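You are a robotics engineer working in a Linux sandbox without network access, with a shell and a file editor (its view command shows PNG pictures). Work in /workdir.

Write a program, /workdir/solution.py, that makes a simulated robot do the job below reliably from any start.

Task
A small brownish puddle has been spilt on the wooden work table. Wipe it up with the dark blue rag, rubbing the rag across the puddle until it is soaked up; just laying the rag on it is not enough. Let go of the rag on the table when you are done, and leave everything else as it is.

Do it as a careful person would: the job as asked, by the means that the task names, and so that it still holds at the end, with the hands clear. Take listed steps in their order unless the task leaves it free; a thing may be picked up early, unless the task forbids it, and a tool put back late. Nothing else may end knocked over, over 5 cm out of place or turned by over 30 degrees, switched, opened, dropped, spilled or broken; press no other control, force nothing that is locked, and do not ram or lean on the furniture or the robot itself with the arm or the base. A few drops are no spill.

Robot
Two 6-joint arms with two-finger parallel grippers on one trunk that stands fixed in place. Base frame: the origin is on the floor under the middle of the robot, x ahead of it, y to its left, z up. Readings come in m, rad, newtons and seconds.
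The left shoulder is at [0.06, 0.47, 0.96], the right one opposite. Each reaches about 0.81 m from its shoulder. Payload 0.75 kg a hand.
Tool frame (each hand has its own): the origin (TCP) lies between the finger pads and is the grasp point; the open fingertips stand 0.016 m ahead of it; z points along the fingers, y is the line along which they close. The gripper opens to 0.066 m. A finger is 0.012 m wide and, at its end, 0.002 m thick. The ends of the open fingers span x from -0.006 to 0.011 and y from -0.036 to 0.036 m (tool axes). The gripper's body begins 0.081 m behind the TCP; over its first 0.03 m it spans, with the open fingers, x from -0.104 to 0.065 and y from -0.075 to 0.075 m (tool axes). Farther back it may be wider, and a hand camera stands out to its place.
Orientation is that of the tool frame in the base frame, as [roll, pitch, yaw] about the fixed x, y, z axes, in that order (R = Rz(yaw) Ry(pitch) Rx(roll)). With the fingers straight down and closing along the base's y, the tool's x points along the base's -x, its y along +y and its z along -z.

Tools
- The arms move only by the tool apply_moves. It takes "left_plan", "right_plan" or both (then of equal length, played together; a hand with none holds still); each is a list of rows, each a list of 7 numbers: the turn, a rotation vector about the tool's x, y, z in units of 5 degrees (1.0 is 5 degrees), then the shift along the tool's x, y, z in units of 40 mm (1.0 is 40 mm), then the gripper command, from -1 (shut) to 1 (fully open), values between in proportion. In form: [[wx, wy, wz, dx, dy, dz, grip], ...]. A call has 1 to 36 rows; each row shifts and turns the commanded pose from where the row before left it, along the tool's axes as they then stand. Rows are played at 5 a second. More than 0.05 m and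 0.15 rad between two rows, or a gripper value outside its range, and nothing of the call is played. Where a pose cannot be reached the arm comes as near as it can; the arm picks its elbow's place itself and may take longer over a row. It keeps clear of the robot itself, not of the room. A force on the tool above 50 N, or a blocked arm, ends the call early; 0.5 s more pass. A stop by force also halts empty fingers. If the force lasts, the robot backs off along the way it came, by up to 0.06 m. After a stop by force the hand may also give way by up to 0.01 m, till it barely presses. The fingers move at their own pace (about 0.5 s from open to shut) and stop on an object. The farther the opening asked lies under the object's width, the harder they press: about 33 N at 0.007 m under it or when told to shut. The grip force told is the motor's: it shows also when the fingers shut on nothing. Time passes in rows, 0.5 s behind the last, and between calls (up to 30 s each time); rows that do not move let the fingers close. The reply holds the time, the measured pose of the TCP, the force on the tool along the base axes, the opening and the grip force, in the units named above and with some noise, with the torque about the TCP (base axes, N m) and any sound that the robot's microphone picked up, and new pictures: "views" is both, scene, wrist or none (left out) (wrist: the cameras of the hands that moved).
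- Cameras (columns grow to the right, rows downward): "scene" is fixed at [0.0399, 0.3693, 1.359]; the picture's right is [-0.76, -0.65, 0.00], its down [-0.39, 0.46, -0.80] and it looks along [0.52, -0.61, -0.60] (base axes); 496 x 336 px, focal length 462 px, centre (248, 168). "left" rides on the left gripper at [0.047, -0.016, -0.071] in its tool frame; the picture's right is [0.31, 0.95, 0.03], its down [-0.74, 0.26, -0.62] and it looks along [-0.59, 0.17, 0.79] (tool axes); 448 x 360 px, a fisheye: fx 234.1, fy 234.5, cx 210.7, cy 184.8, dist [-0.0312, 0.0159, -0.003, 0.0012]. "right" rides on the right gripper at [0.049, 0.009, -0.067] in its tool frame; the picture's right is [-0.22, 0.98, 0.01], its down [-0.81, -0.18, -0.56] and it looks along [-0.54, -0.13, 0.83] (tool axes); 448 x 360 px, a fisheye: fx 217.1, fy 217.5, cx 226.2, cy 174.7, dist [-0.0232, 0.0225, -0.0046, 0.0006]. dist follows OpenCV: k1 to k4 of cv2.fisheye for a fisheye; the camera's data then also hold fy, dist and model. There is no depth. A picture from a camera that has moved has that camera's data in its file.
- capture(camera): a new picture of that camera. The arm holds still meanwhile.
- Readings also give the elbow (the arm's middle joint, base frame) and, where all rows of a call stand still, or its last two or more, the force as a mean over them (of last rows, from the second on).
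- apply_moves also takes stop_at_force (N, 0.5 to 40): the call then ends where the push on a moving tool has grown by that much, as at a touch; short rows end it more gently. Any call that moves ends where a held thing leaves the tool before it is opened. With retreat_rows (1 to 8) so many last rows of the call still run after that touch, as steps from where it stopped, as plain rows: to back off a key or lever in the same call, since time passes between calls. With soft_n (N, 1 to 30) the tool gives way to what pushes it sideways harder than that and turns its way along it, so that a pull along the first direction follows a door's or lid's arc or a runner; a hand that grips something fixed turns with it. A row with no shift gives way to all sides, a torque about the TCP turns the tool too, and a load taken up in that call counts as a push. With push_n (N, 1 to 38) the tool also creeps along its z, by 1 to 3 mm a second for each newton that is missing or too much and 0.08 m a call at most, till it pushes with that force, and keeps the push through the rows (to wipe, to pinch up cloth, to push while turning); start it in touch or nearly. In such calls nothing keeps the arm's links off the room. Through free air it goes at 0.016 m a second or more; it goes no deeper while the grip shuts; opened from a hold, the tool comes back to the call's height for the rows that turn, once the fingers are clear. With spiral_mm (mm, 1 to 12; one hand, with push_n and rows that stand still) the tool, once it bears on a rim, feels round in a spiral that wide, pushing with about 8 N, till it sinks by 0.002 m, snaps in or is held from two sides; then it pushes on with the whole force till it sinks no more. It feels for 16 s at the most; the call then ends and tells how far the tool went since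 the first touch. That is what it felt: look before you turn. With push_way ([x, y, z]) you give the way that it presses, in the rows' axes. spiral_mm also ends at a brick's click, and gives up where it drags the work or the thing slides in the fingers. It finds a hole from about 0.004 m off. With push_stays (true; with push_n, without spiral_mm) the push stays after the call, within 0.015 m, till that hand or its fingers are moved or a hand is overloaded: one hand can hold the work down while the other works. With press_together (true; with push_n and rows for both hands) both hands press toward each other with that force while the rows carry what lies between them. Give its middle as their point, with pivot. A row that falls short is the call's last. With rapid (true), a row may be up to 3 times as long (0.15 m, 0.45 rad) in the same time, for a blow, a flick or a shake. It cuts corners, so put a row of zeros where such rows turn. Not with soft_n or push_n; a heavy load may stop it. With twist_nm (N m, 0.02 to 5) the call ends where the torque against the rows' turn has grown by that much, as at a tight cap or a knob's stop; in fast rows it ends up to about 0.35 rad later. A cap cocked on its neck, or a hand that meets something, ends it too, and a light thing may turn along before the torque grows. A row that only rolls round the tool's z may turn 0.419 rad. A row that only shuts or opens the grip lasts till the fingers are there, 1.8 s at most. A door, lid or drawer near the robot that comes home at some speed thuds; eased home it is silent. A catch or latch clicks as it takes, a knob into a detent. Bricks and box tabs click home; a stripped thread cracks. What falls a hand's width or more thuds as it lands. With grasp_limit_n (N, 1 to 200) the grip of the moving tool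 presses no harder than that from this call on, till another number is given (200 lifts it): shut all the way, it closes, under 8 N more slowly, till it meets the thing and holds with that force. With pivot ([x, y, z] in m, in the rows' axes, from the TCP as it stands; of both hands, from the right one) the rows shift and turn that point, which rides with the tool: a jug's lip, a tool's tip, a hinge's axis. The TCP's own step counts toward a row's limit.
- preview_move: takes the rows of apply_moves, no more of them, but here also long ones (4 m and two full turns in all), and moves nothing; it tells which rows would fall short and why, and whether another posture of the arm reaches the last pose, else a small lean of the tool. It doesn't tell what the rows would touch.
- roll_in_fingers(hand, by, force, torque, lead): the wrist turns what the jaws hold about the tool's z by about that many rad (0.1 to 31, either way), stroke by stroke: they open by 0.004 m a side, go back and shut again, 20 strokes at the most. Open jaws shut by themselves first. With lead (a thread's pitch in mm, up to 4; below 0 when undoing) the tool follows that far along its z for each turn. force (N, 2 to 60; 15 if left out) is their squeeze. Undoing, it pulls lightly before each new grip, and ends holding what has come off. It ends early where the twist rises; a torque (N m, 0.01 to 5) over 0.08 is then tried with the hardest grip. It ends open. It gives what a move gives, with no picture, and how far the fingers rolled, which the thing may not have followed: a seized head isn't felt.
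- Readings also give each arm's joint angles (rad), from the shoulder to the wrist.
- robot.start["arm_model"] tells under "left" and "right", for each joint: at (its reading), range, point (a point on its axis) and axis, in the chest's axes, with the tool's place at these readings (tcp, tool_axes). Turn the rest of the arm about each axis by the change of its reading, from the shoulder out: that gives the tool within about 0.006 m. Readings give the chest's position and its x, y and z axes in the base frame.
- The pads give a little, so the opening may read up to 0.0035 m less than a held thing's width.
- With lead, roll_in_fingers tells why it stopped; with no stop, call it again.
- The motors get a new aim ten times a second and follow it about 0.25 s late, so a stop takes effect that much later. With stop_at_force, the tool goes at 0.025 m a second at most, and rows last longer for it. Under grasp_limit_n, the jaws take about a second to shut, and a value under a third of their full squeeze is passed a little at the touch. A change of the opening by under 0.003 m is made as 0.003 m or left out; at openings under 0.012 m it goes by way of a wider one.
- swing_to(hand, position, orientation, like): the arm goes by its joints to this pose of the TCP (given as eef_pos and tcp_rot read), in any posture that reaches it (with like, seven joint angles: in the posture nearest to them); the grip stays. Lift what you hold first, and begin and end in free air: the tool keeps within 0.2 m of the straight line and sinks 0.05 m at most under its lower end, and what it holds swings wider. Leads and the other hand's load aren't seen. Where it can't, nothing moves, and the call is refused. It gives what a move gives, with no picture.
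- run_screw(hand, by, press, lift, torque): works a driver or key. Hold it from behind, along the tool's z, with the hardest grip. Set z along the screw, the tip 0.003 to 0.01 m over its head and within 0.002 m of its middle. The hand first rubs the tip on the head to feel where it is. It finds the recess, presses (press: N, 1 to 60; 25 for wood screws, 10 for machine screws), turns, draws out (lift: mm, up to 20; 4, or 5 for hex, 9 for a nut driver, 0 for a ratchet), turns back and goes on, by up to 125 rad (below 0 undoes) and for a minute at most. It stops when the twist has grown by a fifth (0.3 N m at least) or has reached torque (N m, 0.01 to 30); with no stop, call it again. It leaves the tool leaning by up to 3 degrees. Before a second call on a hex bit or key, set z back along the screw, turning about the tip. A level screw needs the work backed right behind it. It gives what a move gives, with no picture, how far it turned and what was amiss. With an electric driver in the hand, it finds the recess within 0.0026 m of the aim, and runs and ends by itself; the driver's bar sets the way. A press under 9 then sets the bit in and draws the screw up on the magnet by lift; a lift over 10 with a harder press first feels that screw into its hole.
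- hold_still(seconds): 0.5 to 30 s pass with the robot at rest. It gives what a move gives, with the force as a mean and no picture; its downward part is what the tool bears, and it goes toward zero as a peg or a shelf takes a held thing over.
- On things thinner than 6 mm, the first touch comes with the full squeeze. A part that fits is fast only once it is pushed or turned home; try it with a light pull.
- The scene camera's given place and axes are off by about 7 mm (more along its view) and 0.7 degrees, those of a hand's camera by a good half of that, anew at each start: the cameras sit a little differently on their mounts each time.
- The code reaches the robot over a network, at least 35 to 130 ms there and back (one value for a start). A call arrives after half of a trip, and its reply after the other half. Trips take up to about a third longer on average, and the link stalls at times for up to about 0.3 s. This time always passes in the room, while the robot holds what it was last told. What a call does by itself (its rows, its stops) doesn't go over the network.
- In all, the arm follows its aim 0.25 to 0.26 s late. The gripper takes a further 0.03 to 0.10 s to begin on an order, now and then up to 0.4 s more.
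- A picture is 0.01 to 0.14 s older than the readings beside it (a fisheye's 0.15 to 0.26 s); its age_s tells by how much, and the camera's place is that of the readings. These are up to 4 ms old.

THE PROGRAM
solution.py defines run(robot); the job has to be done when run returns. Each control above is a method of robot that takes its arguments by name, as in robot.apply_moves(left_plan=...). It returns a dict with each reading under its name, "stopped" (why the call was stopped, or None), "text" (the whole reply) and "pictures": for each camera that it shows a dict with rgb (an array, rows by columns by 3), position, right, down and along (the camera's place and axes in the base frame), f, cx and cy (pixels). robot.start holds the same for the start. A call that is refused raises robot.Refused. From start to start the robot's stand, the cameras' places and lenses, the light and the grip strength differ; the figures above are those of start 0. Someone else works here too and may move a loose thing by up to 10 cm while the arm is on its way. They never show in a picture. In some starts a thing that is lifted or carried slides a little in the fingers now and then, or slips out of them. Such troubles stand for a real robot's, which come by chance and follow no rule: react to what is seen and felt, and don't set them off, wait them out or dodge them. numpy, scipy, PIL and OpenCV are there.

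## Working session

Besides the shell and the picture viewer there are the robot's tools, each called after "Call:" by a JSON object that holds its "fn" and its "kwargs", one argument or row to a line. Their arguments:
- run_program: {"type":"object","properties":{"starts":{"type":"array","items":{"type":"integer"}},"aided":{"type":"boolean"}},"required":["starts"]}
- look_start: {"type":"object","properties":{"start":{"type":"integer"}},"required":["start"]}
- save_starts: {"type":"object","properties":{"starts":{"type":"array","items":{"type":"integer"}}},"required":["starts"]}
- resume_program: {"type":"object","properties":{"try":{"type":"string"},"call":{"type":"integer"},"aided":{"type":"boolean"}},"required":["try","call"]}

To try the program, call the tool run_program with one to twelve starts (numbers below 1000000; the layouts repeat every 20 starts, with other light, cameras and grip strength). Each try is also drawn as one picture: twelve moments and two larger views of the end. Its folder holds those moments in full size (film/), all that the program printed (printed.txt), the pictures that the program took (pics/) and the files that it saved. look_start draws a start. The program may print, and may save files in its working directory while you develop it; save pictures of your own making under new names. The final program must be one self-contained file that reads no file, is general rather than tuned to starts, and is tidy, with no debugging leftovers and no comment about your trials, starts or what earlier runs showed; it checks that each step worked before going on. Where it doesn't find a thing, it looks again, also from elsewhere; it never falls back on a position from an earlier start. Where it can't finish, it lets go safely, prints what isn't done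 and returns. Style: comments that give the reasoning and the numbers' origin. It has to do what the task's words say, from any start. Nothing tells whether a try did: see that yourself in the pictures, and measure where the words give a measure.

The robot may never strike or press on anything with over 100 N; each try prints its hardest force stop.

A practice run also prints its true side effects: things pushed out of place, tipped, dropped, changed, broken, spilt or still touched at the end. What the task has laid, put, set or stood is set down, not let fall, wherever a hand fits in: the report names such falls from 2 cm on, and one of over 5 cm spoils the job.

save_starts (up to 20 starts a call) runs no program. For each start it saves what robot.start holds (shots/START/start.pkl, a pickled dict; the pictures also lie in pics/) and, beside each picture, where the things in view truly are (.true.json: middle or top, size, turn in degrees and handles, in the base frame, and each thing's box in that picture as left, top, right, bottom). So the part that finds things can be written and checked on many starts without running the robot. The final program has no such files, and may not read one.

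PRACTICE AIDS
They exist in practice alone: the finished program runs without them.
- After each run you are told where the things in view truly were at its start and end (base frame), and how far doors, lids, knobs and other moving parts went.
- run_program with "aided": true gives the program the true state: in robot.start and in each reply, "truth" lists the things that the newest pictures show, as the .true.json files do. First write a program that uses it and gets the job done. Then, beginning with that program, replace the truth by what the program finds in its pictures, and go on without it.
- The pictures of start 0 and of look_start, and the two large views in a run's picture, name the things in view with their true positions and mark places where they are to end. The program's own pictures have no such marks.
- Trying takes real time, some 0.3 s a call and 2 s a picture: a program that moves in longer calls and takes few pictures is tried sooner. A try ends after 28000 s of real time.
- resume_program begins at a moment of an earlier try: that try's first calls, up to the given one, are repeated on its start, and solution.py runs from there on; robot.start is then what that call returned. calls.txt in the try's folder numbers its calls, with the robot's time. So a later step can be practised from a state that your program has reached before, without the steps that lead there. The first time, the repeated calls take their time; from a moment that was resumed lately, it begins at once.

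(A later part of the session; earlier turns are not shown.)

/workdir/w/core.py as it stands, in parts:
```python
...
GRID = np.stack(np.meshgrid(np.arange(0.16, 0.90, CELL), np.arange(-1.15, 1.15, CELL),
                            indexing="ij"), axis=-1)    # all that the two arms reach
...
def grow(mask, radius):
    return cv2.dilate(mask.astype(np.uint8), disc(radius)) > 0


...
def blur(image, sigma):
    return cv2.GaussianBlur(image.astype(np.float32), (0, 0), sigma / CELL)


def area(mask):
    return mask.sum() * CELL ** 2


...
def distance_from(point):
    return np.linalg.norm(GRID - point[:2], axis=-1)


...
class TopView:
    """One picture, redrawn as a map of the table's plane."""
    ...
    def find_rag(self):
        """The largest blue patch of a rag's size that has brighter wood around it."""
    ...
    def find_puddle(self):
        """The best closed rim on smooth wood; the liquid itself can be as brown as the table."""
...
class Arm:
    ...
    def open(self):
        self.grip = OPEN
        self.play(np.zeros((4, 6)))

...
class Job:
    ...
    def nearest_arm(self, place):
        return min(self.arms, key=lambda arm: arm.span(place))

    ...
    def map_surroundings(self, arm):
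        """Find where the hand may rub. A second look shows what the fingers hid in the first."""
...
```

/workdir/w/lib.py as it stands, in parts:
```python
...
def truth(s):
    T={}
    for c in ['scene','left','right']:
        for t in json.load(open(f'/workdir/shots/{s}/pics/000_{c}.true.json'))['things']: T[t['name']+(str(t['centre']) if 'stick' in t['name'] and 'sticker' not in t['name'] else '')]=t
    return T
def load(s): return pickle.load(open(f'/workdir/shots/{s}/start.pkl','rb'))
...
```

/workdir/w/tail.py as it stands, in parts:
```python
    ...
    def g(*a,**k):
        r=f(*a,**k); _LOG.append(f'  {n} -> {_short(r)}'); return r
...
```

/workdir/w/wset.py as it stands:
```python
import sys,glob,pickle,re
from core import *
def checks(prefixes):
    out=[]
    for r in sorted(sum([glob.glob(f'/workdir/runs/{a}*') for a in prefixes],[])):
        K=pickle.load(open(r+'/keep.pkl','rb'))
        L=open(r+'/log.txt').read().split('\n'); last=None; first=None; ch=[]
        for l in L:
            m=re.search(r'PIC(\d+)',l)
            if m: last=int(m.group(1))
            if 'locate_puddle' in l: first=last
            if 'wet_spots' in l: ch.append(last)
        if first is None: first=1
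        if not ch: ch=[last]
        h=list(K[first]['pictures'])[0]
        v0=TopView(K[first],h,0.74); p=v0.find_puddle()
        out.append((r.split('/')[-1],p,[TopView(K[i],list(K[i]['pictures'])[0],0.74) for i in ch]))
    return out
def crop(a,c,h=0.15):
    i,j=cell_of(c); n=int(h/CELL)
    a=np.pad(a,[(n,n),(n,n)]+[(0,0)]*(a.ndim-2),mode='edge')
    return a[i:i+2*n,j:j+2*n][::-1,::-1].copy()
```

Call:
{"fn": "save_starts", "kwargs": {
  "starts": [220,221,222,223,224,225,226,227,228,229,230,231,232,233,234,235,236,237,238,239]
}}

```text
shots/220: start.pkl, pics/000_scene.true.json, pics/000_right.true.json, pics/000_left.true.json
shots/221: start.pkl, pics/000_scene.true.json, pics/000_right.true.json, pics/000_left.true.json
shots/222: start.pkl, pics/000_scene.true.json, pics/000_right.true.json, pics/000_left.true.json
shots/223: start.pkl, pics/000_scene.true.json, pics/000_right.true.json, pics/000_left.true.json
shots/224: start.pkl, pics/000_scene.true.json, pics/000_right.true.json, pics/000_left.true.json
shots/225: start.pkl, pics/000_scene.true.json, pics/000_right.true.json, pics/000_left.true.json
shots/226: start.pkl, pics/000_scene.true.json, pics/000_right.true.json, pics/000_left.true.json
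shots/227: start.pkl, pics/000_scene.true.json, pics/000_right.true.json, pics/000_left.true.json
shots/228: start.pkl, pics/000_scene.true.json, pics/000_right.true.json, pics/000_left.true.json
shots/229: start.pkl, pics/000_scene.true.json, pics/000_right.true.json, pics/000_left.true.json
shots/230: start.pkl, pics/000_scene.true.json, pics/000_right.true.json, pics/000_left.true.json
shots/231: start.pkl, pics/000_scene.true.json, pics/000_right.true.json, pics/000_left.true.json
shots/232: start.pkl, pics/000_scene.true.json, pics/000_right.true.json, pics/000_left.true.json
shots/233: start.pkl, pics/000_scene.true.json, pics/000_right.true.json, pics/000_left.true.json
shots/234: start.pkl, pics/000_scene.true.json, pics/000_right.true.json, pics/000_left.true.json
shots/235: start.pkl, pics/000_scene.true.json, pics/000_right.true.json, pics/000_left.true.json
shots/236: start.pkl, pics/000_scene.true.json, pics/000_right.true.json, pics/000_left.true.json
shots/237: start.pkl, pics/000_scene.true.json, pics/000_right.true.json, pics/000_left.true.json
shots/238: start.pkl, pics/000_scene.true.json, pics/000_right.true.json, pics/000_left.true.json
shots/239: start.pkl, pics/000_scene.true.json, pics/000_right.true.json, pics/000_left.true.json
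```

Call:
{"fn": "save_starts", "kwargs": {
  "starts": [240,241,242,243,244,245,246,247,248,249,250,251,252,253,254,255,256,257,258,259]
}}

```text
shots/240: start.pkl, pics/000_scene.true.json, pics/000_right.true.json, pics/000_left.true.json
shots/241: start.pkl, pics/000_scene.true.json, pics/000_right.true.json, pics/000_left.true.json
shots/242: start.pkl, pics/000_scene.true.json, pics/000_right.true.json, pics/000_left.true.json
shots/243: start.pkl, pics/000_scene.true.json, pics/000_right.true.json, pics/000_left.true.json
shots/244: start.pkl, pics/000_scene.true.json, pics/000_right.true.json, pics/000_left.true.json
shots/245: start.pkl, pics/000_scene.true.json, pics/000_right.true.json, pics/000_left.true.json
shots/246: start.pkl, pics/000_scene.true.json, pics/000_right.true.json, pics/000_left.true.json
shots/247: start.pkl, pics/000_scene.true.json, pics/000_right.true.json, pics/000_left.true.json
shots/248: start.pkl, pics/000_scene.true.json, pics/000_right.true.json, pics/000_left.true.json
shots/249: start.pkl, pics/000_scene.true.json, pics/000_right.true.json, pics/000_left.true.json
shots/250: start.pkl, pics/000_scene.true.json, pics/000_right.true.json, pics/000_left.true.json
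shots/251: start.pkl, pics/000_scene.true.json, pics/000_right.true.json, pics/000_left.true.json
shots/252: start.pkl, pics/000_scene.true.json, pics/000_right.true.json, pics/000_left.true.json
shots/253: start.pkl, pics/000_scene.true.json, pics/000_right.true.json, pics/000_left.true.json
shots/254: start.pkl, pics/000_scene.true.json, pics/000_right.true.json, pics/000_left.true.json
shots/255: start.pkl, pics/000_scene.true.json, pics/000_right.true.json, pics/000_left.true.json
shots/256: start.pkl, pics/000_scene.true.json, pics/000_right.true.json, pics/000_left.true.json
shots/257: start.pkl, pics/000_scene.true.json, pics/000_right.true.json, pics/000_left.true.json
shots/258: start.pkl, pics/000_scene.true.json, pics/000_right.true.json, pics/000_left.true.json
shots/259: start.pkl, pics/000_scene.true.json, pics/000_right.true.json, pics/000_left.true.json
```

```bash
cd /workdir/w && cat > ev2.py <<'E'
from lib import load,truth,mont
from core import *
import pickle
from multiprocessing import Pool
S=list(range(80))+list(range(200,260))
def job(s):
    cv2.setNumThreads(1)
    d=load(s);r=np.array(truth(s)['dark blue rag']['centre'])[:2];out=[]
    class Rb: start=d
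    for c in ['scene','left','right']:
        v=TopView(d,c,0.74);g=v.find_rag();p=v.find_puddle()
        core_=distance_from(r)<0.03
        o=dict(s=s,c=c,ragseen=v.seen[distance_from(r)<0.07].mean(),rag=g and area(g.mask),ragerr=g and np.linalg.norm(g.centre-r),
               score=p and p.score,ok=p and np.linalg.norm(p.centre-r-[-0.01,0.18])<0.07,pseen=v.seen[distance_from(r+[-0.005,0.18])<0.075].mean())
        if g: o['col']=(np.median(v.light[g.mask]),np.median(v.blueness[g.mask]),np.median((v.colour[...,0]-v.colour[...,1])[g.mask]))
        if o['ok'] and p.score>0.9:
            ring=grow(p.mask,0.02)&v.seen
            k=blur(v.colour,0.003)[ring]
            o['wood']=np.percentile(np.c_[k.mean(1),k[:,0]-k[:,1],k[:,0]-k[:,2]],10,axis=0)
            if c!='scene':
                j=Job(Rb);j.rag_place=r;j.sightings=[p];j.look_at=lambda a,b:v
                try:
                    j.map_surroundings(j.nearest_arm(p.centre))
                    o['room']=(np.linalg.norm(j.nearest_room+p.centre-GRID,axis=-1)<1e-6)[p.mask].mean()
                except Unfinished: o['room']=0
                except ValueError: o['room']=-1
        out.append(o)
    return out
if __name__=='__main__':
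    R=sum(Pool(4).map(job,S),[]);pickle.dump(R,open('ev2.pkl','wb'));n=lambda o:f"{o['s']}_{o['c']}"
    np.set_printoptions(precision=2,suppress=True)
    print('rag in view but missed/small',[(n(o),o['rag'] and int(o['rag']*1e4)) for o in R if o['ragseen']>0.95 and (not o['rag'] or o['rag']<0.01)])
    print('false rag',[(n(o),round(o['ragerr'],2)) for o in R if o['rag'] and o['ragerr']>(0.04 if o['c']=='scene' else 0.1)])
    print('puddle in view but weak',[(n(o),o['score'] and round(float(o['score']),2),bool(o['ok'])) for o in R if o['pseen']>0.99 and not(o['ok'] and o['score']>0.9)])
    print('false puddle',[(n(o),round(float(o['score']),2)) for o in R if o['score'] and not o['ok'] and o['score']>0.78])
    print('room',sorted((round(float(o['room']),2),n(o)) for o in R if 'room' in o)[:12],sum('room' in o for o in R))
    for cam in (['scene'],['left','right']):
        print('rag colour',np.percentile([o['col'] for o in R if 'col' in o and o['c'] in cam],[0,2,50,98,100],axis=0).T.tolist().__repr__() if 0 else np.percentile([o['col'] for o in R if 'col' in o and o['c'] in cam],[0,2,50,98,100],axis=0).T)
        print('wood colour',np.percentile([o['wood'] for o in R if 'wood' in o and o['c'] in cam],[0,2,50],axis=0).T)
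E
OMP_NUM_THREADS=1 python3 ev2.py
```

```text
rag in view but missed/small []
false rag [('47_right', np.float64(0.13)), ('227_right', np.float64(0.1))]
puddle in view but weak [('7_scene', 0.81, True), ('22_right', 0.77, True), ('34_right', 0.84, True), ('48_right', 0.88, True), ('57_scene', 0.7, False), ('68_scene', 0.74, True), ('203_scene', 0.85, True), ('214_right', 0.83, True), ('254_right', 0.74, True), ('257_scene', 0.81, True)]
false puddle [('14_left', 0.88), ('17_left', 0.83), ('42_right', 0.81), ('46_right', 0.78), ('47_left', 0.79), ('208_right', 0.81), ('218_left', 0.81), ('238_left', 0.79), ('239_right', 0.8)]
room [(0.53, '17_right'), (0.63, '37_right'), (0.66, '9_right'), (0.68, '14_right'), (0.72, '237_right'), (0.74, '257_right'), (0.77, '219_left'), (0.8, '251_left'), (0.8, '66_left'), (0.82, '71_left'), (0.83, '11_left'), (0.84, '206_left')] 150
rag colour [[ 3.76  3.79  4.11  4.48  4.57]
 [ 0.1   0.11  0.22  0.31  0.39]
 [-0.14 -0.03  0.06  0.16  0.17]]
wood colour [[4.42 4.46 4.76]
 [0.1  0.12 0.26]
 [0.29 0.33 0.6 ]]
rag colour [[ 3.6   3.81  4.11  4.37  4.44]
 [ 0.1   0.13  0.23  0.33  0.39]
 [-0.11 -0.05  0.06  0.16  0.19]]
wood colour [[4.25 4.34 4.69]
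 [0.11 0.17 0.3 ]
 [0.5  0.52 0.76]]
```

```bash
cd /workdir/w && cat > col.py <<'E'
from wset import *
R=[]
for r in sorted(glob.glob('/workdir/runs/01*')):
    K=pickle.load(open(r+'/keep.pkl','rb'));c=np.load(r+'/maps.npz')['centre'];L=[];B=[]
    for k in K[1:]:
        h=list(k['pictures'])[0]
        if k[h+'_eef_pos'][2]<0.9: continue
        v=TopView(k,h,0.74);m=v.seen&(distance_from(c)<0.06)&~grow(v.cloth,0.02)
        if m.sum()>500: L.append(np.percentile(v.light[m],5))
        g=v.find_rag()
        if g and area(g.mask)>0.009: B.append(np.percentile(v.blueness[g.mask],80))
    R.append((r[-8:],round(float(min(L)),2),round(float(B[0]),2),round(float(B[-1]),2)))
print(sorted(R,key=lambda r:r[1])[:5]);print(sorted(R,key=lambda r:r[3])[:5])
O=pickle.load(open('ev2.pkl','rb'))
print(sorted((round(float(o['col'][1]),2),o['s'],o['c']) for o in O if 'col' in o and o['c']!='scene')[:8])
print(sorted((round(float(o['wood'][0]),2),o['s'],o['c']) for o in O if 'wood' in o and o['c']!='scene')[:8])
E
python3 col.py
```

```text
[('start105', 4.36, 0.23, 0.23), ('start117', 4.41, 0.2, 0.2), ('start115', 4.44, 0.31, 0.31), ('start100', 4.45, 0.19, 0.19), ('start103', 4.48, 0.19, 0.19)]
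[('start118', 4.61, 0.12, 0.12), ('start106', 4.83, 0.13, 0.13), ('_start48', 4.75, 0.14, 0.14), ('start119', 4.51, 0.16, 0.16), ('start110', 4.79, 0.18, 0.18)]
[(0.1, 222, 'right'), (0.11, 16, 'left'), (0.12, 235, 'right'), (0.13, 50, 'right'), (0.13, 55, 'right'), (0.13, 61, 'right'), (0.13, 209, 'right'), (0.13, 239, 'left')]
[(4.25, 229, 'left'), (4.3, 61, 'left'), (4.31, 223, 'right'), (4.34, 234, 'right'), (4.43, 4, 'left'), (4.45, 5, 'left'), (4.45, 58, 'left'), (4.46, 10, 'left')]
```

```bash
cd /workdir/w; wc -l core.py; sed -n 1,420p core.py
```

```text
708 core.py
"""Wipe a puddle off the table with the dark blue rag.

Every picture is redrawn as a map of the table top, in which the rag is a blue
patch and the puddle a closed rim on smooth wood. One hand pinches the rag, rubs
it across the puddle, lays it aside and looks at the place. It goes over the
place again while anything wet shows. The rag stays on the table all the time,
so that it cannot fall if it slips from the fingers.
"""
from collections import namedtuple

import cv2
import numpy as np
from scipy import ndimage
from scipy.spatial.transform import Rotation

# Lengths are in m, angles in rad and forces in N, all in the base frame.
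UP = np.array([0.0, 0.0, 1.0])
DESK_HEIGHT = 0.74      # a standard table; replaced by the felt height at the first touch
TOUCH_HEIGHT = 0.023    # TCP over the table in touch: 16 mm of fingertip and the folded rag
HOVER_HEIGHT = 0.075    # clears a bunched rag with 1 cm of sag and 1 cm of height error
CLEAR_HEIGHT = 0.11     # from here the hand can move sideways over the rag and low things
LOOK_HEIGHT = 0.20      # the hand camera then has about 0.25 m of table in clear view
MAX_LEAN = np.radians(38)   # the gripper's body then stays 4 cm over the table
PINCH_PUSH = 7.0        # enough for the fingertips to carry the cloth along as they shut
RUB_PUSH = 4.0          # the arm adds some newtons of joint friction to this
CARRY_PUSH = 1.0        # just keeps the rag on the table
HELD_OPENING = 0.002    # a fold of the rag is thicker; empty fingers shut to zero
FINGER_ROOM = 0.07      # shut fingers are 4 cm from their axis at most; 3 cm for errors
RAG_ROOM = 0.11         # half the rag's length and a little more
ASIDE = 0.175           # this far from the puddle's middle, the rag leaves the wiped place in view
DROP_AREA = 0.6e-4      # m2: a single drop, or about 1 % of the puddle
SURE_RIM = 0.8          # rim score: a whole rim gives about 1, grain and clutter about 0.6
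FAINT_RIM = 0.65        # worth a closer look
OPEN, SHUT = 1.0, -1.0
MAX_ROWS = 36

CELL = 0.002            # a map cell is about one camera pixel on the table
GRID = np.stack(np.meshgrid(np.arange(0.16, 0.90, CELL), np.arange(-1.15, 1.15, CELL),
                            indexing="ij"), axis=-1)    # all that the two arms reach
SEARCH_PLACES = [np.array([x, y]) for x in (0.42, 0.56)         # a hand camera's view apart
                 for y in np.arange(-0.8, 0.81, 0.2)]

Sighting = namedtuple("Sighting", "score mask centre view")


class Unfinished(Exception):
    """The job cannot go on; the message says why."""


class Setback(Unfinished):
    """A step went wrong in a way that is worth another attempt."""


# ---------------------------------------------------------------- maps

def disc(radius):
    size = 2 * int(round(radius / CELL)) + 1
    return cv2.getStructuringElement(cv2.MORPH_ELLIPSE, (size, size))


def grow(mask, radius):
    return cv2.dilate(mask.astype(np.uint8), disc(radius)) > 0


def shrink(mask, radius):
    return cv2.erode(mask.astype(np.uint8), disc(radius)) > 0


def blur(image, sigma):
    return cv2.GaussianBlur(image.astype(np.float32), (0, 0), sigma / CELL)


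def area(mask):
    return mask.sum() * CELL ** 2


def depth(mask):
    """How far each cell lies inside the mask."""
    return cv2.distanceTransform(mask.astype(np.uint8), cv2.DIST_L2, 5) * CELL


def distance_from(point):
    return np.linalg.norm(GRID - point[:2], axis=-1)


def best_cell(scores, usable):
    return GRID[usable][np.argmax(scores[usable])]


def cell_of(points):
    index = np.rint((np.asarray(points) - GRID[0, 0]) / CELL).astype(int)
    index = np.clip(index, 0, np.array(GRID.shape[:2]) - 1)
    return index[..., 0], index[..., 1]


def blobs(mask, least_area):
    count, labels, stats, _ = cv2.connectedComponentsWithStats(mask.astype(np.uint8), connectivity=4)
    return [labels == i for i in range(1, count)
            if stats[i, cv2.CC_STAT_AREA] * CELL ** 2 >= least_area]


def oddness(samples, noise):
    """Mahalanobis distance of colour samples from the plainest 85 % of them, in medians."""
    samples = samples - np.median(samples, axis=0)
    plain = np.ones(len(samples), bool)
    for _ in range(3):
        weight = np.linalg.inv(np.cov(samples[plain].T) + noise ** 2 * np.eye(3))
        distance = np.sqrt(np.sum(samples @ weight * samples, axis=1))
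        plain = distance <= np.percentile(distance, 85)
    return distance / (np.median(distance) + 1e-9)


# ---------------------------------------------------------------- seeing

def project(picture, points):
    """Pixel column and row of points, and whether they lie in the picture."""
    rays = points - np.asarray(picture["position"])
    x, y, z = (rays @ np.asarray(picture[axis]) for axis in ("right", "down", "along"))
    off_axis = np.hypot(x, y) + 1e-9
    angle = np.arctan2(off_axis, z)
    if picture.get("model") == "fisheye":
        bend = sum(k * angle ** (2 * i + 2) for i, k in enumerate(picture["dist"]))
        scale = angle * (1 + bend) / off_axis
    else:
        scale = 1 / np.maximum(z, 1e-3)
    column = picture["cx"] + picture["f"] * scale * x
    row = picture["cy"] + picture.get("fy", picture["f"]) * scale * y
    height, width = picture["rgb"].shape[:2]
    # The fisheyes' image circle ends a little beyond 1 rad from the axis.
    inside = (angle < 1.0) & (column > 1) & (column < width - 2) & (row > 1) & (row < height - 2)
    return column.astype(np.float32), row.astype(np.float32), inside


def tool_pose(reading, side):
    return (np.array(reading[side + "_eef_pos"]),
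            Rotation.from_euler("xyz", reading[side + "_tcp_rot"]).as_matrix())


def finger_pixels(reading, side):
    """The part of a hand's picture that its own fingers may cover."""
    picture = reading["pictures"][side]
    position, axes = tool_pose(reading, side)
    inner = reading[side + "_gripper_width"] / 2
    # A finger's outline at its tip, middle and root: z, x from, x to, thickness in y.
    sections = [(0.019, -0.006, 0.008, 0.006), (-0.03, -0.018, 0.02, 0.036),
                (-0.075, -0.024, 0.028, 0.05)]
    mask = np.zeros(picture["rgb"].shape[:2], np.uint8)
    for sign in (-1, 1):
        corners = np.array([(x, sign * (inner + y), z) for z, *xs, thickness in sections
                            for x in xs for y in (0, thickness)])
        column, row, _ = project(picture, corners @ axes.T + position)
        cv2.fillConvexPoly(mask, cv2.convexHull(np.column_stack([column, row]).astype(np.int32)), 1)
    # The camera's 4 mm of mounting error make about 10 pixels at the fingertips.
    return cv2.dilate(mask, cv2.getStructuringElement(cv2.MORPH_ELLIPSE, (21, 21)))


class TopView:
    """One picture, redrawn as a map of the table's plane."""

    def __init__(self, reading, camera, table_z):
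        picture = reading["pictures"][camera]
        self.camera, self.table_z = camera, table_z
        self.eye = np.asarray(picture["position"])
        column, row, self.seen = project(picture, np.dstack([GRID, np.full(GRID.shape[:2], table_z)]))
        rgb = cv2.remap(np.asarray(picture["rgb"], np.float32), column, row, cv2.INTER_LINEAR,
                        borderMode=cv2.BORDER_REPLICATE)
        # In logarithms, differences between the channels don't depend on the brightness.
        self.colour = np.log(rgb + 4)
        red, green, blue = np.moveaxis(blur(self.colour, CELL), -1, 0)
        self.light, self.blueness = (red + green + blue) / 3, blue - green
        # Wood is bright (over 55 of 255) and warm; the rag is dim and bluish, but not purple.
        self.wood = self.seen & (self.light > 4.1) & (red - green > 0.03) & (red - blue > 0.18)
        self.fingers = np.zeros_like(self.seen)
        if camera != "scene":
            self.fingers = cv2.remap(finger_pixels(reading, camera), column, row, cv2.INTER_NEAREST) > 0
            self.seen &= ~self.fingers | shrink(self.wood, 0.006)
            self.wood &= self.seen
        self.cloth = (self.seen & (self.light > 3.3) & (self.light < 4.9) & (red - green < 0.3)
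                      & (self.blueness > 0.03) & (self.blueness < 0.55))

    def raised(self, points, z):
        """Where the things drawn at these map points are, if they lie at height z."""
        return self.eye[:2] + (points - self.eye[:2]) * (self.eye[2] - z) / (self.eye[2] - self.table_z)

    def error_at(self, point):
        """Likely error of a place: 0.7 degrees for the scene camera, 3 for a hand's."""
        height = self.eye[2] - self.table_z
        lever = height + np.sum((point - self.eye[:2]) ** 2) / height
        return np.hypot(0.007, lever * np.radians(0.7 if self.camera == "scene" else 3))

    def find_rag(self):
        """The largest blue patch of a rag's size that has brighter wood around it."""
        found = []
        for blob in blobs(grow(shrink(self.cloth, 0.006), 0.006), 0.002):
            # Under bluish light the grey robot passes as cloth, but the rag is bluer still.
            level = np.percentile(self.blueness[blob], 80)
            blob = ndimage.binary_fill_holes(blob & (blur(self.blueness, 0.003) > level - 0.14))
            for part in blobs(grow(shrink(blob, 0.008), 0.010), 0.002):
                border = grow(part, 0.018) & ~grow(part, 0.012)
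                brighter = self.light > np.median(self.light[part]) + 0.25
                on_wood = (self.wood & brighter)[border].mean()
                if on_wood > 0.4 and level > 0.08 and area(part) < 0.045:
                    score = on_wood * min(area(part) / 0.018, 1)     # the flat rag is 0.018 m2
                    found.append(Sighting(score, part, GRID[part].mean(axis=0), self))
        return max(found, key=lambda rag: rag.score, default=None)

    def edge_maps(self, top, ways):
        """For each direction, how far the colour's slope stands out of the wood's grain."""
        slope_x, slope_y = (slope[top] for slope in np.gradient(blur(self.colour, CELL), axis=(0, 1)))
        maps = np.zeros((len(ways), *top.shape), np.float32)
        for edges, way in zip(maps, ways):
            # Grain stays under about 1.4 medians (0); three times that is a clear edge (1).
            strength = oddness(way[0] * slope_x + way[1] * slope_y, noise=0.0005)
            edges[top] = np.log(np.clip(strength / 1.4, 1, 4)) / np.log(3)
        return maps

    def find_puddle(self):
        """The best closed rim on smooth wood; the liquid itself can be as brown as the table."""
        top = shrink(grow(self.wood, 0.006), 0.012) & shrink(self.seen, 0.004)  # bridges glints
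        centres = GRID[::5, ::5][shrink(top, 0.012)[::5, ::5]]
        if len(centres) < 50:
            return None
        angles = np.arange(32) * np.pi / 16
        ways = np.column_stack([np.cos(angles), np.sin(angles)])
        radii = np.arange(0.022, 0.08, CELL)
        maps = self.edge_maps(top, ways[:16])
        rough = np.where(top, maps.mean(axis=0), np.where(self.seen, 0.8, 0.4))
        spokes = np.stack([maps[i % 16][cell_of(centres[:, None] + radii[:, None] * way)]
                           for i, way in enumerate(ways)])
        likely = np.argsort(blur(rough, 0.05)[cell_of(centres)] - spokes.max(axis=2).mean(axis=0))[:200]
        rims, scores = closed_rims(spokes[:, likely])
        outlines = centres[likely] + radii[rims][..., None] * ways[:, None]
        # Lids stand among other things, whereas the wood around a puddle is smooth.
        around = cell_of([outlines + gap * ways[:, None] for gap in (0.015, 0.025, 0.035, 0.045)])
        scores -= rough[around].mean(axis=(0, 1))
        # A brownish liquid is about as red as the wood or redder, and at most 0.25 bluer.
        # White paper is less red by 0.12 and more; a purple bowl is bluer by 0.6.
        within = cell_of([centres[likely] + part * (outlines - centres[likely]) for part in (0.3, 0.7)])
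        red, green, blue = (np.median(self.colour[within], axis=(0, 1))
                            - np.median(self.colour[around], axis=(0, 1))).T
        scores -= 4 * np.clip(np.maximum((green + blue) / 2 - red - 0.08, blue - green - 0.35), 0, None)
        # Old stains and lids measure less than 7 cm across.
        scores -= 40 * np.clip(0.034 - radii[rims].mean(axis=0), 0, None)
        corners = np.column_stack(cell_of(outlines[:, scores.argmax()])[::-1]).astype(np.int32)
        mask = cv2.fillPoly(np.zeros(top.shape, np.uint8), [corners], 1) > 0
        return Sighting(scores.max(), mask, GRID[mask].mean(axis=0), self)

    def find_things(self, rag_place, puddle):
        """Patches that are neither bare table, rag nor puddle. Pale things show by their edges."""
        sharp = np.hypot(*np.gradient(self.light)) > 0.025      # grain stays under 0.01 a cell
        known = puddle.mask | self.fingers
        for cloth in blobs(shrink(self.cloth, 0.004), 1e-4):
            if distance_from(rag_place)[cloth].min() < RAG_ROOM + 0.05:     # it may have been moved
                known = known | cloth
        # Specks of wax, with their edges, are smaller than 3 cm2.
        return blobs(shrink(self.seen, 0.004) & (~self.wood | sharp) & ~grow(known, 0.022), 3e-4)

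    def find_marks(self, centre, radius):
        """Spots round a place whose colour stands out of the grain, and the wood that was judged."""
        top = shrink(grow(self.wood, 0.006), 0.012)
        # The wood next to the rag isn't judged, but its shade counts toward the wood's own colour.
        judged = shrink(top, 0.012) & (distance_from(centre) < radius)
        marks, fine = np.zeros_like(top), blur(self.colour, CELL)
        if area(judged) < 0.005:
            return marks, marks
        for _ in range(3):      # the wood's own colour is taken from where no mark is
            weight = top & ~grow(marks, CELL)
            tint = fine - blur(fine * weight[..., None], 0.012) / (blur(weight, 0.012)[..., None] + 1e-9)
            marks[judged] = oddness(tint[judged], noise=0.003) > 3.5    # grain stays under 3
        # Specks of purple wax are 0.4 bluer than the wood, a wet patch 0.15 at most.
        wax = tint[..., 2] - tint[..., 1] > 0.25
        spots = [spot for spot in blobs(marks, DROP_AREA) if area(spot) > 6e-4 or not wax[spot].any()]
        return np.any([np.zeros_like(marks), *spots], axis=0), judged


def closed_rims(spokes):
    """For edge strengths [direction, centre, radius], each centre's best smooth ring.

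    Returns its radius index per direction, and its mean strength less the cost of its
    bends. The search goes round twice and keeps the middle lap, which closes on itself.
    """
    directions, centres, radii = spokes.shape
    bend_cost = 0.03 * np.subtract.outer(np.arange(radii), np.arange(radii)) ** 2
    total, came_from = np.zeros((centres, radii)), []
    for spoke in np.concatenate([spokes, spokes]):
        options = total[:, None, :] - bend_cost
        came_from.append(options.argmax(axis=2))
        total = options.max(axis=2) + spoke
    path = [total.argmax(axis=1)]
    for step in came_from[:0:-1]:
        path.insert(0, step[np.arange(centres), path[0]])
    half = directions // 2
    rims = np.roll(path[half:half + directions], half, axis=0)
    strength = np.take_along_axis(spokes, rims[..., None], axis=2)[..., 0]
    return rims, (strength - bend_cost[rims, np.roll(rims, 1, axis=0)].clip(0, 3)).mean(axis=0)


# ---------------------------------------------------------------- moving

def zigzag(radius, heading):
    """Points, 5 mm apart, of strokes back and forth over a disc round the origin."""
    along = np.array([np.cos(heading), np.sin(heading)])
    across = np.array([-along[1], along[0]])
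    corners = []
    # The strokes lie 2 cm apart: the pad of cloth under the fingertips is wider than that.
    for offset in np.linspace(-1, 1, int(2 * radius / 0.02) + 1) * (radius - 0.01):
        half = np.sqrt(radius ** 2 - offset ** 2)
        corners += [offset * across + half * along, offset * across - half * along]
        along = -along
    return evenly_spaced(corners, 0.005)


def evenly_spaced(path, spacing):
    """Points along a path, from its start to its end, at most this far apart."""
    path = np.asarray(path)
    lengths = np.append(0, np.cumsum(np.linalg.norm(np.diff(path, axis=0), axis=1)))
    steps = np.linspace(0, lengths[-1], 2 + int(lengths[-1] / spacing))
    return np.column_stack([np.interp(steps, lengths, coordinate) for coordinate in path.T])


class Arm:
    """One arm. Its joints are soft, so every move is reckoned from the measured pose."""

    def __init__(self, robot, side):
        self.robot, self.side = robot, side
        self.reading, self.grip, self.lean = robot.start, OPEN, 0.0
        model = robot.start["arm_model"][side]
        shoulder, elbow, wrist = np.array(model["point"])[[1, 3, 5]]
        self.shoulder = shoulder + robot.start["chest position"]
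        self.hand_length = np.linalg.norm(model["tcp"] - wrist)
        # 25 mm short of the full stretch, since the command runs ahead of the tool.
        self.wrist_reach = np.linalg.norm(elbow - shoulder) + np.linalg.norm(wrist - elbow) - 0.025
        self.camera_place = self.axes.T @ (robot.start["pictures"][side]["position"] - self.position)

    @property
    def position(self):
        return tool_pose(self.reading, self.side)[0]

    @property
    def axes(self):
        return tool_pose(self.reading, self.side)[1]

    @property
    def holds(self):
        return self.grip == SHUT and self.reading[self.side + "_gripper_width"] > HELD_OPENING

    def span(self, place):
        return np.linalg.norm(place[:2] - self.shoulder[:2])

    def outward(self, place):
        return (place[:2] - self.shoulder[:2]) / self.span(place)

    def reach(self, z, lean):
        """How far out from the shoulder the TCP gets at this height and lean."""
        rise = z + self.hand_length * np.cos(lean) - self.shoulder[2]
        return np.sqrt(self.wrist_reach ** 2 - rise ** 2) + self.hand_length * np.sin(lean)

    def lean_for(self, span, z):
        leans = np.linspace(0, MAX_LEAN, 20)
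        return np.interp(span, self.reach(z, leans), leans)

    def axes_at(self, place, lean):
        """Fingers down and leaning away from the shoulder, with both tips level."""
        out = np.append(self.outward(place), 0)
        along, across = np.sin(lean) * out - np.cos(lean) * UP, np.cross(UP, out)
        return np.column_stack([np.cross(across, along), across, along])

    def rows_for(self, shifts, turn):
        """Rows for these base-frame shifts, with a turn (tool axes) spread evenly over them."""
        axes, part, rows = self.axes, np.asarray(turn) / len(shifts), []
        for shift in shifts:
            rows.append([*part / np.radians(5), *axes.T @ shift / 0.04])
            axes = axes @ Rotation.from_rotvec(part).as_matrix()
        return rows

    def play(self, rows, **options):
        plan = [[*map(float, row), self.grip] for row in rows]
        for first in range(0, len(plan), MAX_ROWS):
            options[self.side + "_plan"] = plan[first:first + MAX_ROWS]
            self.reading = self.robot.apply_moves(**options)
            if self.reading["stopped"]:
                raise Setback(f"the {self.side} arm was stopped ({self.reading['stopped']})")

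    def move_to(self, target, lean=None, within=0.012):
        """Go straight through free air, and make up for what friction holds back."""
        goal = self.axes
        if lean is not None:
            goal, self.lean = self.axes_at(target, lean), lean
        for _ in range(4):
            shift = target - self.position
            turn = Rotation.from_matrix(self.axes.T @ goal).as_rotvec()
            count = 1 + int(max(np.linalg.norm(shift) / 0.022, np.linalg.norm(turn) / 0.1))
            self.play(self.rows_for([shift / count] * count, turn) + [np.zeros(6)])
            if np.linalg.norm(target - self.position) < within:
                return
        if np.linalg.norm(target - self.position) > 0.03:
            raise Setback(f"the {self.side} hand does not get to {np.round(target, 2)}")

    def press(self, rows, force):
        self.play(rows, push_n=force, push_way=(self.axes.T @ -UP).tolist())

    def touch_down(self, force):
        """Sink under a set push till the hand comes to rest."""
        for _ in range(7):
            before = self.position[2]
            self.press(np.zeros((8, 6)), force)
            if before - self.position[2] < 0.004:    # in free air these rows sink 25 mm
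                return
        raise Setback("the hand finds no table under it")

    def slide(self, places, force, lean=None):
        """Slide over the table through these places, at 6 cm/s, pushing down."""
        steps = np.diff(evenly_spaced([self.position[:2], *places], 0.012), axis=0)
        lean = self.lean if lean is None else lean
        rows = self.rows_for([np.append(step, 0) for step in steps], [0, self.lean - lean, 0])
        self.lean = lean
        self.press(rows, force)
        if not self.holds:
            raise Setback("the rag slipped out of the fingers")
```

```bash
cd /workdir/w; sed -n 420,900p core.py
```

```text
    def open(self):
        self.grip = OPEN
        self.play(np.zeros((4, 6)))

    def view(self, table_z):
        # The rows let the arm settle, since a picture is a quarter of a second old.
        self.play(np.zeros((2, 6)), views="wrist")
        return TopView(self.reading, self.side, table_z)


# ---------------------------------------------------------------- the job

class Job:
    def __init__(self, robot):
        self.robot = robot
        self.arms = [Arm(robot, "left"), Arm(robot, "right")]
        self.table_z = DESK_HEIGHT
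        self.rag_home = self.rag_place = None       # where the rag was first and last seen
        self.sightings = []                         # of the puddle, the closest look first
        self.bare = np.zeros(GRID.shape[:2], bool)  # map of the table that is known to be free
        self.nearest_room = None    # per map cell: the nearest place to rub, from the puddle's middle
        self.to_do = "the puddle is not wiped up"

    def nearest_arm(self, place):
        return min(self.arms, key=lambda arm: arm.span(place))

    def other(self, arm):
        return self.arms[arm is self.arms[0]]

    def over(self, place, height):
        return np.append(place[:2], self.table_z + height)

    def reachable(self, arm, spare=0.0):
        return distance_from(arm.shoulder) < arm.reach(self.table_z + TOUCH_HEIGHT, MAX_LEAN) - spare

    def lean_for(self, arm, places):
        return arm.lean_for(max(map(arm.span, places)), self.table_z + TOUCH_HEIGHT)

    def make_room(self, arm, place):
        """Draw the idle hand back before its own shoulder if it is near the work."""
        idle = self.other(arm)
        rest = idle.shoulder + [0.27, 0, 0.06]
        if np.linalg.norm(idle.position[:2] - place) < 0.45 and np.linalg.norm(idle.position - rest) > 0.05:
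            idle.move_to(rest, lean=0, within=0.03)

    def look_at(self, arm, place):
        """Bring a place into the hand camera's clear view, just short of the fingertips."""
        self.make_room(arm, place)
        axes = arm.axes_at(place, 0)
        span = np.clip(arm.span(place) - 0.015, 0.25, arm.reach(self.table_z + LOOK_HEIGHT, 0))
        # The camera sits to one side, so the gap between the fingers shows the other side.
        stand = arm.shoulder[:2] + span * arm.outward(place) + 2 * arm.camera_place[1] * axes[:2, 1]
        arm.move_to(self.over(stand, LOOK_HEIGHT), lean=0)
        return arm.view(self.table_z)

    def locate_rag(self, views, near):
        """Roughly where the rag is, from these views or else from a search."""
        rags = [rag for view in views if (rag := view.find_rag())]
        if rags:
            return max(rags, key=lambda rag: rag.score / rag.view.error_at(rag.centre)).centre
        for place in sorted(SEARCH_PLACES, key=lambda place: np.linalg.norm(place - near)):
            if rag := self.look_at(self.nearest_arm(place), place).find_rag():
                return rag.centre
        raise Unfinished("no dark blue rag is to be seen")

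    def rim_near(self, place, earlier):
        """Look closely, till a rim lies in the middle of the view; None if there is none."""
        for _ in range(3):
            view = self.look_at(self.nearest_arm(place), place)
            for seen in earlier:
                if np.linalg.norm(seen.centre - place) < 0.025 and view.cloth[seen.mask].mean() > 0.1:
                    return seen._replace(view=view)     # the rag has since been moved onto it
            rim = view.find_puddle()
            if not rim or rim.score < FAINT_RIM:
                break
            if np.linalg.norm(rim.centre - place) < 0.025:
                return rim
            place = rim.centre
        return None

    def locate_puddle(self, views):
        """Sightings of the puddle: first a close one by the nearer hand, then those that agree."""
        guesses = [guess for view in views if (guess := view.find_puddle()) and guess.score > FAINT_RIM]
        clear = [guess for guess in guesses if guess.score > SURE_RIM]
        # A rag is put down near the spill, so the search starts there; a rim counts as nearer.
        places = ([(guess.centre, guess.score - 0.5) for guess in guesses]
                  + [(place, 0) for place in SEARCH_PLACES])
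        places.sort(key=lambda entry: np.linalg.norm(entry[0] - self.rag_place) - entry[1])
        rims = []
        for place, _ in places:
            if rim := self.rim_near(place, clear):
                rims.append(rim)
                if rim.score > SURE_RIM:
                    break
        if not rims:
            raise Unfinished("no puddle is to be seen")
        best = max(rims, key=lambda rim: rim.score - 0.3 * np.linalg.norm(rim.centre - self.rag_place))
        return [best] + [guess for guess in clear if np.linalg.norm(guess.centre - best.centre) < 0.06]

    def puddle_centre(self):
        """The mean of the sightings at the table's known height, weighted by their errors."""
        return np.average([seen.view.raised(seen.centre, self.table_z) for seen in self.sightings], axis=0,
                          weights=[seen.view.error_at(seen.centre) ** -2 for seen in self.sightings])

    def note_things(self, view):
        """The things in a view; the map of bare table is brought up to date with them."""
        things = view.find_things(self.rag_place, self.sightings[0])
        self.bare |= view.seen & ~grow(view.fingers, 0.022)
        for thing in things:
            self.bare &= ~thing
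        return things

    def map_surroundings(self, arm):
        """Find where the hand may rub. A second look shows what the fingers hid in the first."""
        puddle = self.sightings[0]
        hidden = shrink(puddle.view.fingers, 0.02) & (distance_from(self.rag_place) > ASIDE)
        beyond = best_cell(-distance_from(puddle.centre), hidden)
        room = self.reachable(arm) & (distance_from(puddle.centre) < 0.1)
        for view in (puddle.view, self.look_at(arm, beyond)):
            for thing in self.note_things(view):
                # Beyond the puddle and its splashes, the hand only goes where the whole rag has room.
                room &= grow(puddle.mask, 0.012) | (depth(~thing) > RAG_ROOM)
                if area(thing) > 0.003:
                    # A large thing may jut out over the table, nearer than the map draws it.
                    drawn = GRID[thing]
                    for height in np.arange(0.005, 0.061, 0.005):
                        thing[cell_of(view.raised(drawn, self.table_z + height))] = True
                    room &= depth(~thing) > FINGER_ROOM
        if not room[puddle.mask].any():
            raise Unfinished("it is out of reach, or other things stand too near")
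        nearest = ndimage.distance_transform_edt(~room, return_distances=False, return_indices=True)
        self.nearest_room = GRID[tuple(nearest)] - puddle.centre

    def pinch_place(self, arm, rag):
        """The reachable point nearest to the rag's middle, well inside its edge; or None."""
        inside = depth(rag.mask)
        usable = (inside > 0.6 * inside.max()) & self.reachable(arm)
        # Pressing makes the soft arm slide about 1 cm outward.
        aim = rag.centre - 0.01 * arm.outward(rag.centre)
        return best_cell(-distance_from(aim), usable) if usable.any() else None

    def rag_shift(self, rag, view):
        """The shift that lays the rag's outline best on a closer view, and the share that then fits."""
        near = distance_from(rag.centre) < 0.14
        now = (view.cloth & near).astype(np.float32) - (view.wood & near)
        before = rag.mask.astype(np.float32) - (rag.view.wood & ~rag.mask)
        most = int(0.05 / CELL)
        fit = cv2.matchTemplate(np.pad(now, most), before, cv2.TM_CCORR)
        common = cv2.matchTemplate(np.pad(abs(now), most), abs(before), cv2.TM_CCORR)
        shifts = (np.moveaxis(np.indices(fit.shape), 0, -1) - most) * CELL
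        share = fit / np.maximum(common, 500)
        best = np.unravel_index(np.argmax(share - 2 * np.linalg.norm(shifts, axis=-1)), fit.shape)
        return shifts[best], share[best] if area(view.cloth & near) > 0.002 else 0

    def take_rag(self, arm):
        """Pinch up a fold in the rag's middle. False if it lies beyond this arm's reach."""
        approached = []
        for _ in range(8):
            rag = self.look_at(arm, self.rag_place).find_rag()
            if not rag:
                scene = TopView(self.robot.capture(camera="scene"), "scene", self.table_z)
                self.rag_place = self.locate_rag([scene], self.rag_place)
                continue
            off_centre = np.linalg.norm(rag.centre - self.rag_place) > 0.05
            self.rag_place = rag.centre
            if off_centre:      # it has been moved and may be only partly in view
                continue
            self.note_things(rag.view)
            place = self.pinch_place(arm, rag)
            if place is None:
                return False
            arm.move_to(self.over(place, HOVER_HEIGHT), self.lean_for(arm, [place]))
            # It may have been moved meanwhile; the camera's own error shifts it by under 3 cm.
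            # A poor fit doesn't count once a fresh look has shown the rag in the same place.
            shift, fit = self.rag_shift(rag, arm.view(self.table_z))
            confirmed = any(np.linalg.norm(rag.centre - before) < 0.015 for before in approached)
            approached.append(rag.centre)
            if not confirmed and (np.linalg.norm(shift) > 0.035 or fit < 0.6):
                self.rag_place = rag.centre + shift
                continue
            arm.grip = 0.7      # 56 mm open: both tips land on the rag
            arm.touch_down(PINCH_PUSH)
            felt_z = arm.position[2] - TOUCH_HEIGHT
            arm.grip = SHUT
            arm.press(np.zeros((6, 6)), PINCH_PUSH)
            if arm.holds:
                self.table_z = felt_z
                return True
            self.let_go(arm)
        raise Unfinished("the rag could not be picked up")

    def let_go(self, arm):
        """Open the fingers where they are, on the table, and draw them straight up."""
        arm.open()
        if arm.position[2] < self.table_z + CLEAR_HEIGHT:
            arm.move_to(self.over(arm.position, CLEAR_HEIGHT), within=0.025)

    def fetch_rag(self, arm):
        """Get the rag into this hand; the other hand first slides it nearer if need be."""
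        if self.take_rag(arm):
            return
        helper = self.other(arm)
        shared = self.reachable(arm, spare=0.04) & self.reachable(helper)
        if self.take_rag(helper):
            self.lay_down(helper, self.free_place(shared))
            if self.take_rag(arm):
                return
        raise Setback("the rag is out of reach")

    def free_place(self, usable):
        """Bare table with room for the rag, as near as may be to where it lay at first."""
        room = np.minimum(depth(self.bare), RAG_ROOM)
        return best_cell(room - 0.3 * distance_from(self.rag_home), usable)

    def lay_down(self, arm, place):
        """Slide the rag to a place, let go and see that it has stayed there."""
        arm.slide([place], CARRY_PUSH, self.lean_for(arm, [place]))
        if np.linalg.norm(arm.position[:2] - place) > 0.015:
            arm.slide([place], CARRY_PUSH)
        self.rag_place = arm.position[:2]
        self.let_go(arm)
        rag = self.look_at(arm, self.rag_place).find_rag()
        if not rag or np.linalg.norm(rag.centre - self.rag_place) > RAG_ROOM:
            raise Setback("the rag is not seen where it was laid")
        self.rag_place = rag.centre

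    def rub(self, arm, wet):
        """Rub across the wet part of the puddle's map: lengthwise, crosswise and lengthwise again."""
        middle, radius = cv2.minEnclosingCircle(GRID[wet].astype(np.float32))
        way = self.puddle_centre() - self.rag_home
        heading = np.arctan2(way[1], way[0])
        # The rag pushes some liquid ahead of it, so the later passes go beyond the rim.
        passes = [zigzag(max(radius, 0.03) + margin, heading + turn) + middle
                  for margin, turn in ((0, 0), (0.015, np.pi / 2), (0.015, 0))]
        path = self.puddle_centre() + self.nearest_room[cell_of(np.vstack([middle, *passes, middle]))]
        arm.slide(path[:1], RUB_PUSH, self.lean_for(arm, path))
        for part in np.array_split(path, 1 + len(path) // 70):      # the hold is checked every 35 cm
            arm.slide(part, RUB_PUSH)

    def wet_spots(self, arm):
        """A map of what is still wet: marks round the puddle's place that were not there before."""
        puddle = self.sightings[0]
        radius = distance_from(puddle.centre)[puddle.mask].max() + 0.06
        marks, judged = self.look_at(arm, puddle.centre).find_marks(puddle.centre, radius)
        if judged[puddle.mask].mean() < 0.9:
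            raise Setback("the wiped place is hidden")
        old, _ = puddle.view.find_marks(puddle.centre, radius + 0.03)
        return marks & ~grow(old & ~grow(puddle.mask, 0.03), 0.012)

    def work(self):
        views = [TopView(self.robot.start, camera, self.table_z) for camera in ("scene", "left", "right")]
        self.rag_home = self.rag_place = self.locate_rag(views, near=np.array([0.45, 0.0]))
        self.sightings = self.locate_puddle(views)
        arm, wet = self.nearest_arm(self.sightings[0].centre), self.sightings[0].mask
        self.map_surroundings(arm)
        for _ in range(5):
            try:
                self.fetch_rag(arm)
                self.rub(arm, wet)
                self.to_do = "the table was rubbed but is not seen to be dry"
                aside = self.reachable(arm) & (distance_from(self.puddle_centre()) > ASIDE)
                self.lay_down(arm, self.free_place(aside))
                wet = self.wet_spots(arm)
                if area(wet) < 3 * DROP_AREA:
                    return
                reason = "wet spots remain"
            except Setback as setback:
                reason = str(setback)
                self.let_go_of_all()
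        raise Unfinished(reason)

    def let_go_of_all(self):
        for arm in self.arms:
            if arm.grip != OPEN:
                self.rag_place = arm.position[:2]
            self.let_go(arm)


def run(robot):
    job = Job(robot)
    try:
        job.work()
    except (Unfinished, robot.Refused) as trouble:
        print(f"Not done: {job.to_do}; {trouble}.")
        try:
            job.let_go_of_all()
        except (Unfinished, robot.Refused) as trouble:
            print(f"The hands may not be clear: {trouble}.")
```

```bash
cd /workdir/w; cat core.py tail.py > /tmp/a.py; diff /tmp/a.py ../solution.py && echo same; cat fin.py; ls /workdir
```

```text
same
# before / after / boosted views from the pictures that a run left in pics/
import sys,glob
from lib import ortho,mont,pic
from core import *
import core
core.finger_pixels=lambda r,s: np.zeros(r['pictures'][s]['rgb'].shape[:2],'u1')
ims=[]
for r in sorted(sum([glob.glob(f'/workdir/runs/{a}*') for a in sys.argv[1:]],[])):
    F=[f for f in sorted(glob.glob(r+'/pics/*.png')) if 'scene' not in f.split('/')[-1] and not f.split('/')[-1].startswith('000')]
    last=pic(F[-1]);best=None
    for f in F[:-1]:
        q=pic(f)
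        if np.linalg.norm(np.array(q['position'])-last['position'])<0.05:
            p=TopView({'pictures':{'left':q}},'left',0.74).find_puddle()
            if p and (not best or p.score>best[0].score): best=(p,q)
    p,q=best
    for i,q in enumerate([q,last,last]):
        im=ortho(q,p.centre,0.74,0.13,0.001)[:,:,::-1].copy()
        if i==2:
            l=np.log(cv2.GaussianBlur(im,(0,0),1.2)+4.);l=l-np.median(l[60:200,60:200].reshape(-1,3),0);m=l.mean(2,keepdims=True)
            im=(128+400*m+1200*(l-m)).clip(0,255).astype('u1')
        if i==0: cv2.putText(im,r.split('/')[-1],(5,20),0,0.6,(0,255,0),2)
        ims.append(im)
cv2.imwrite('o.png',mont(ims,6))
pics
runs
shots
solution.py
start0
w
```

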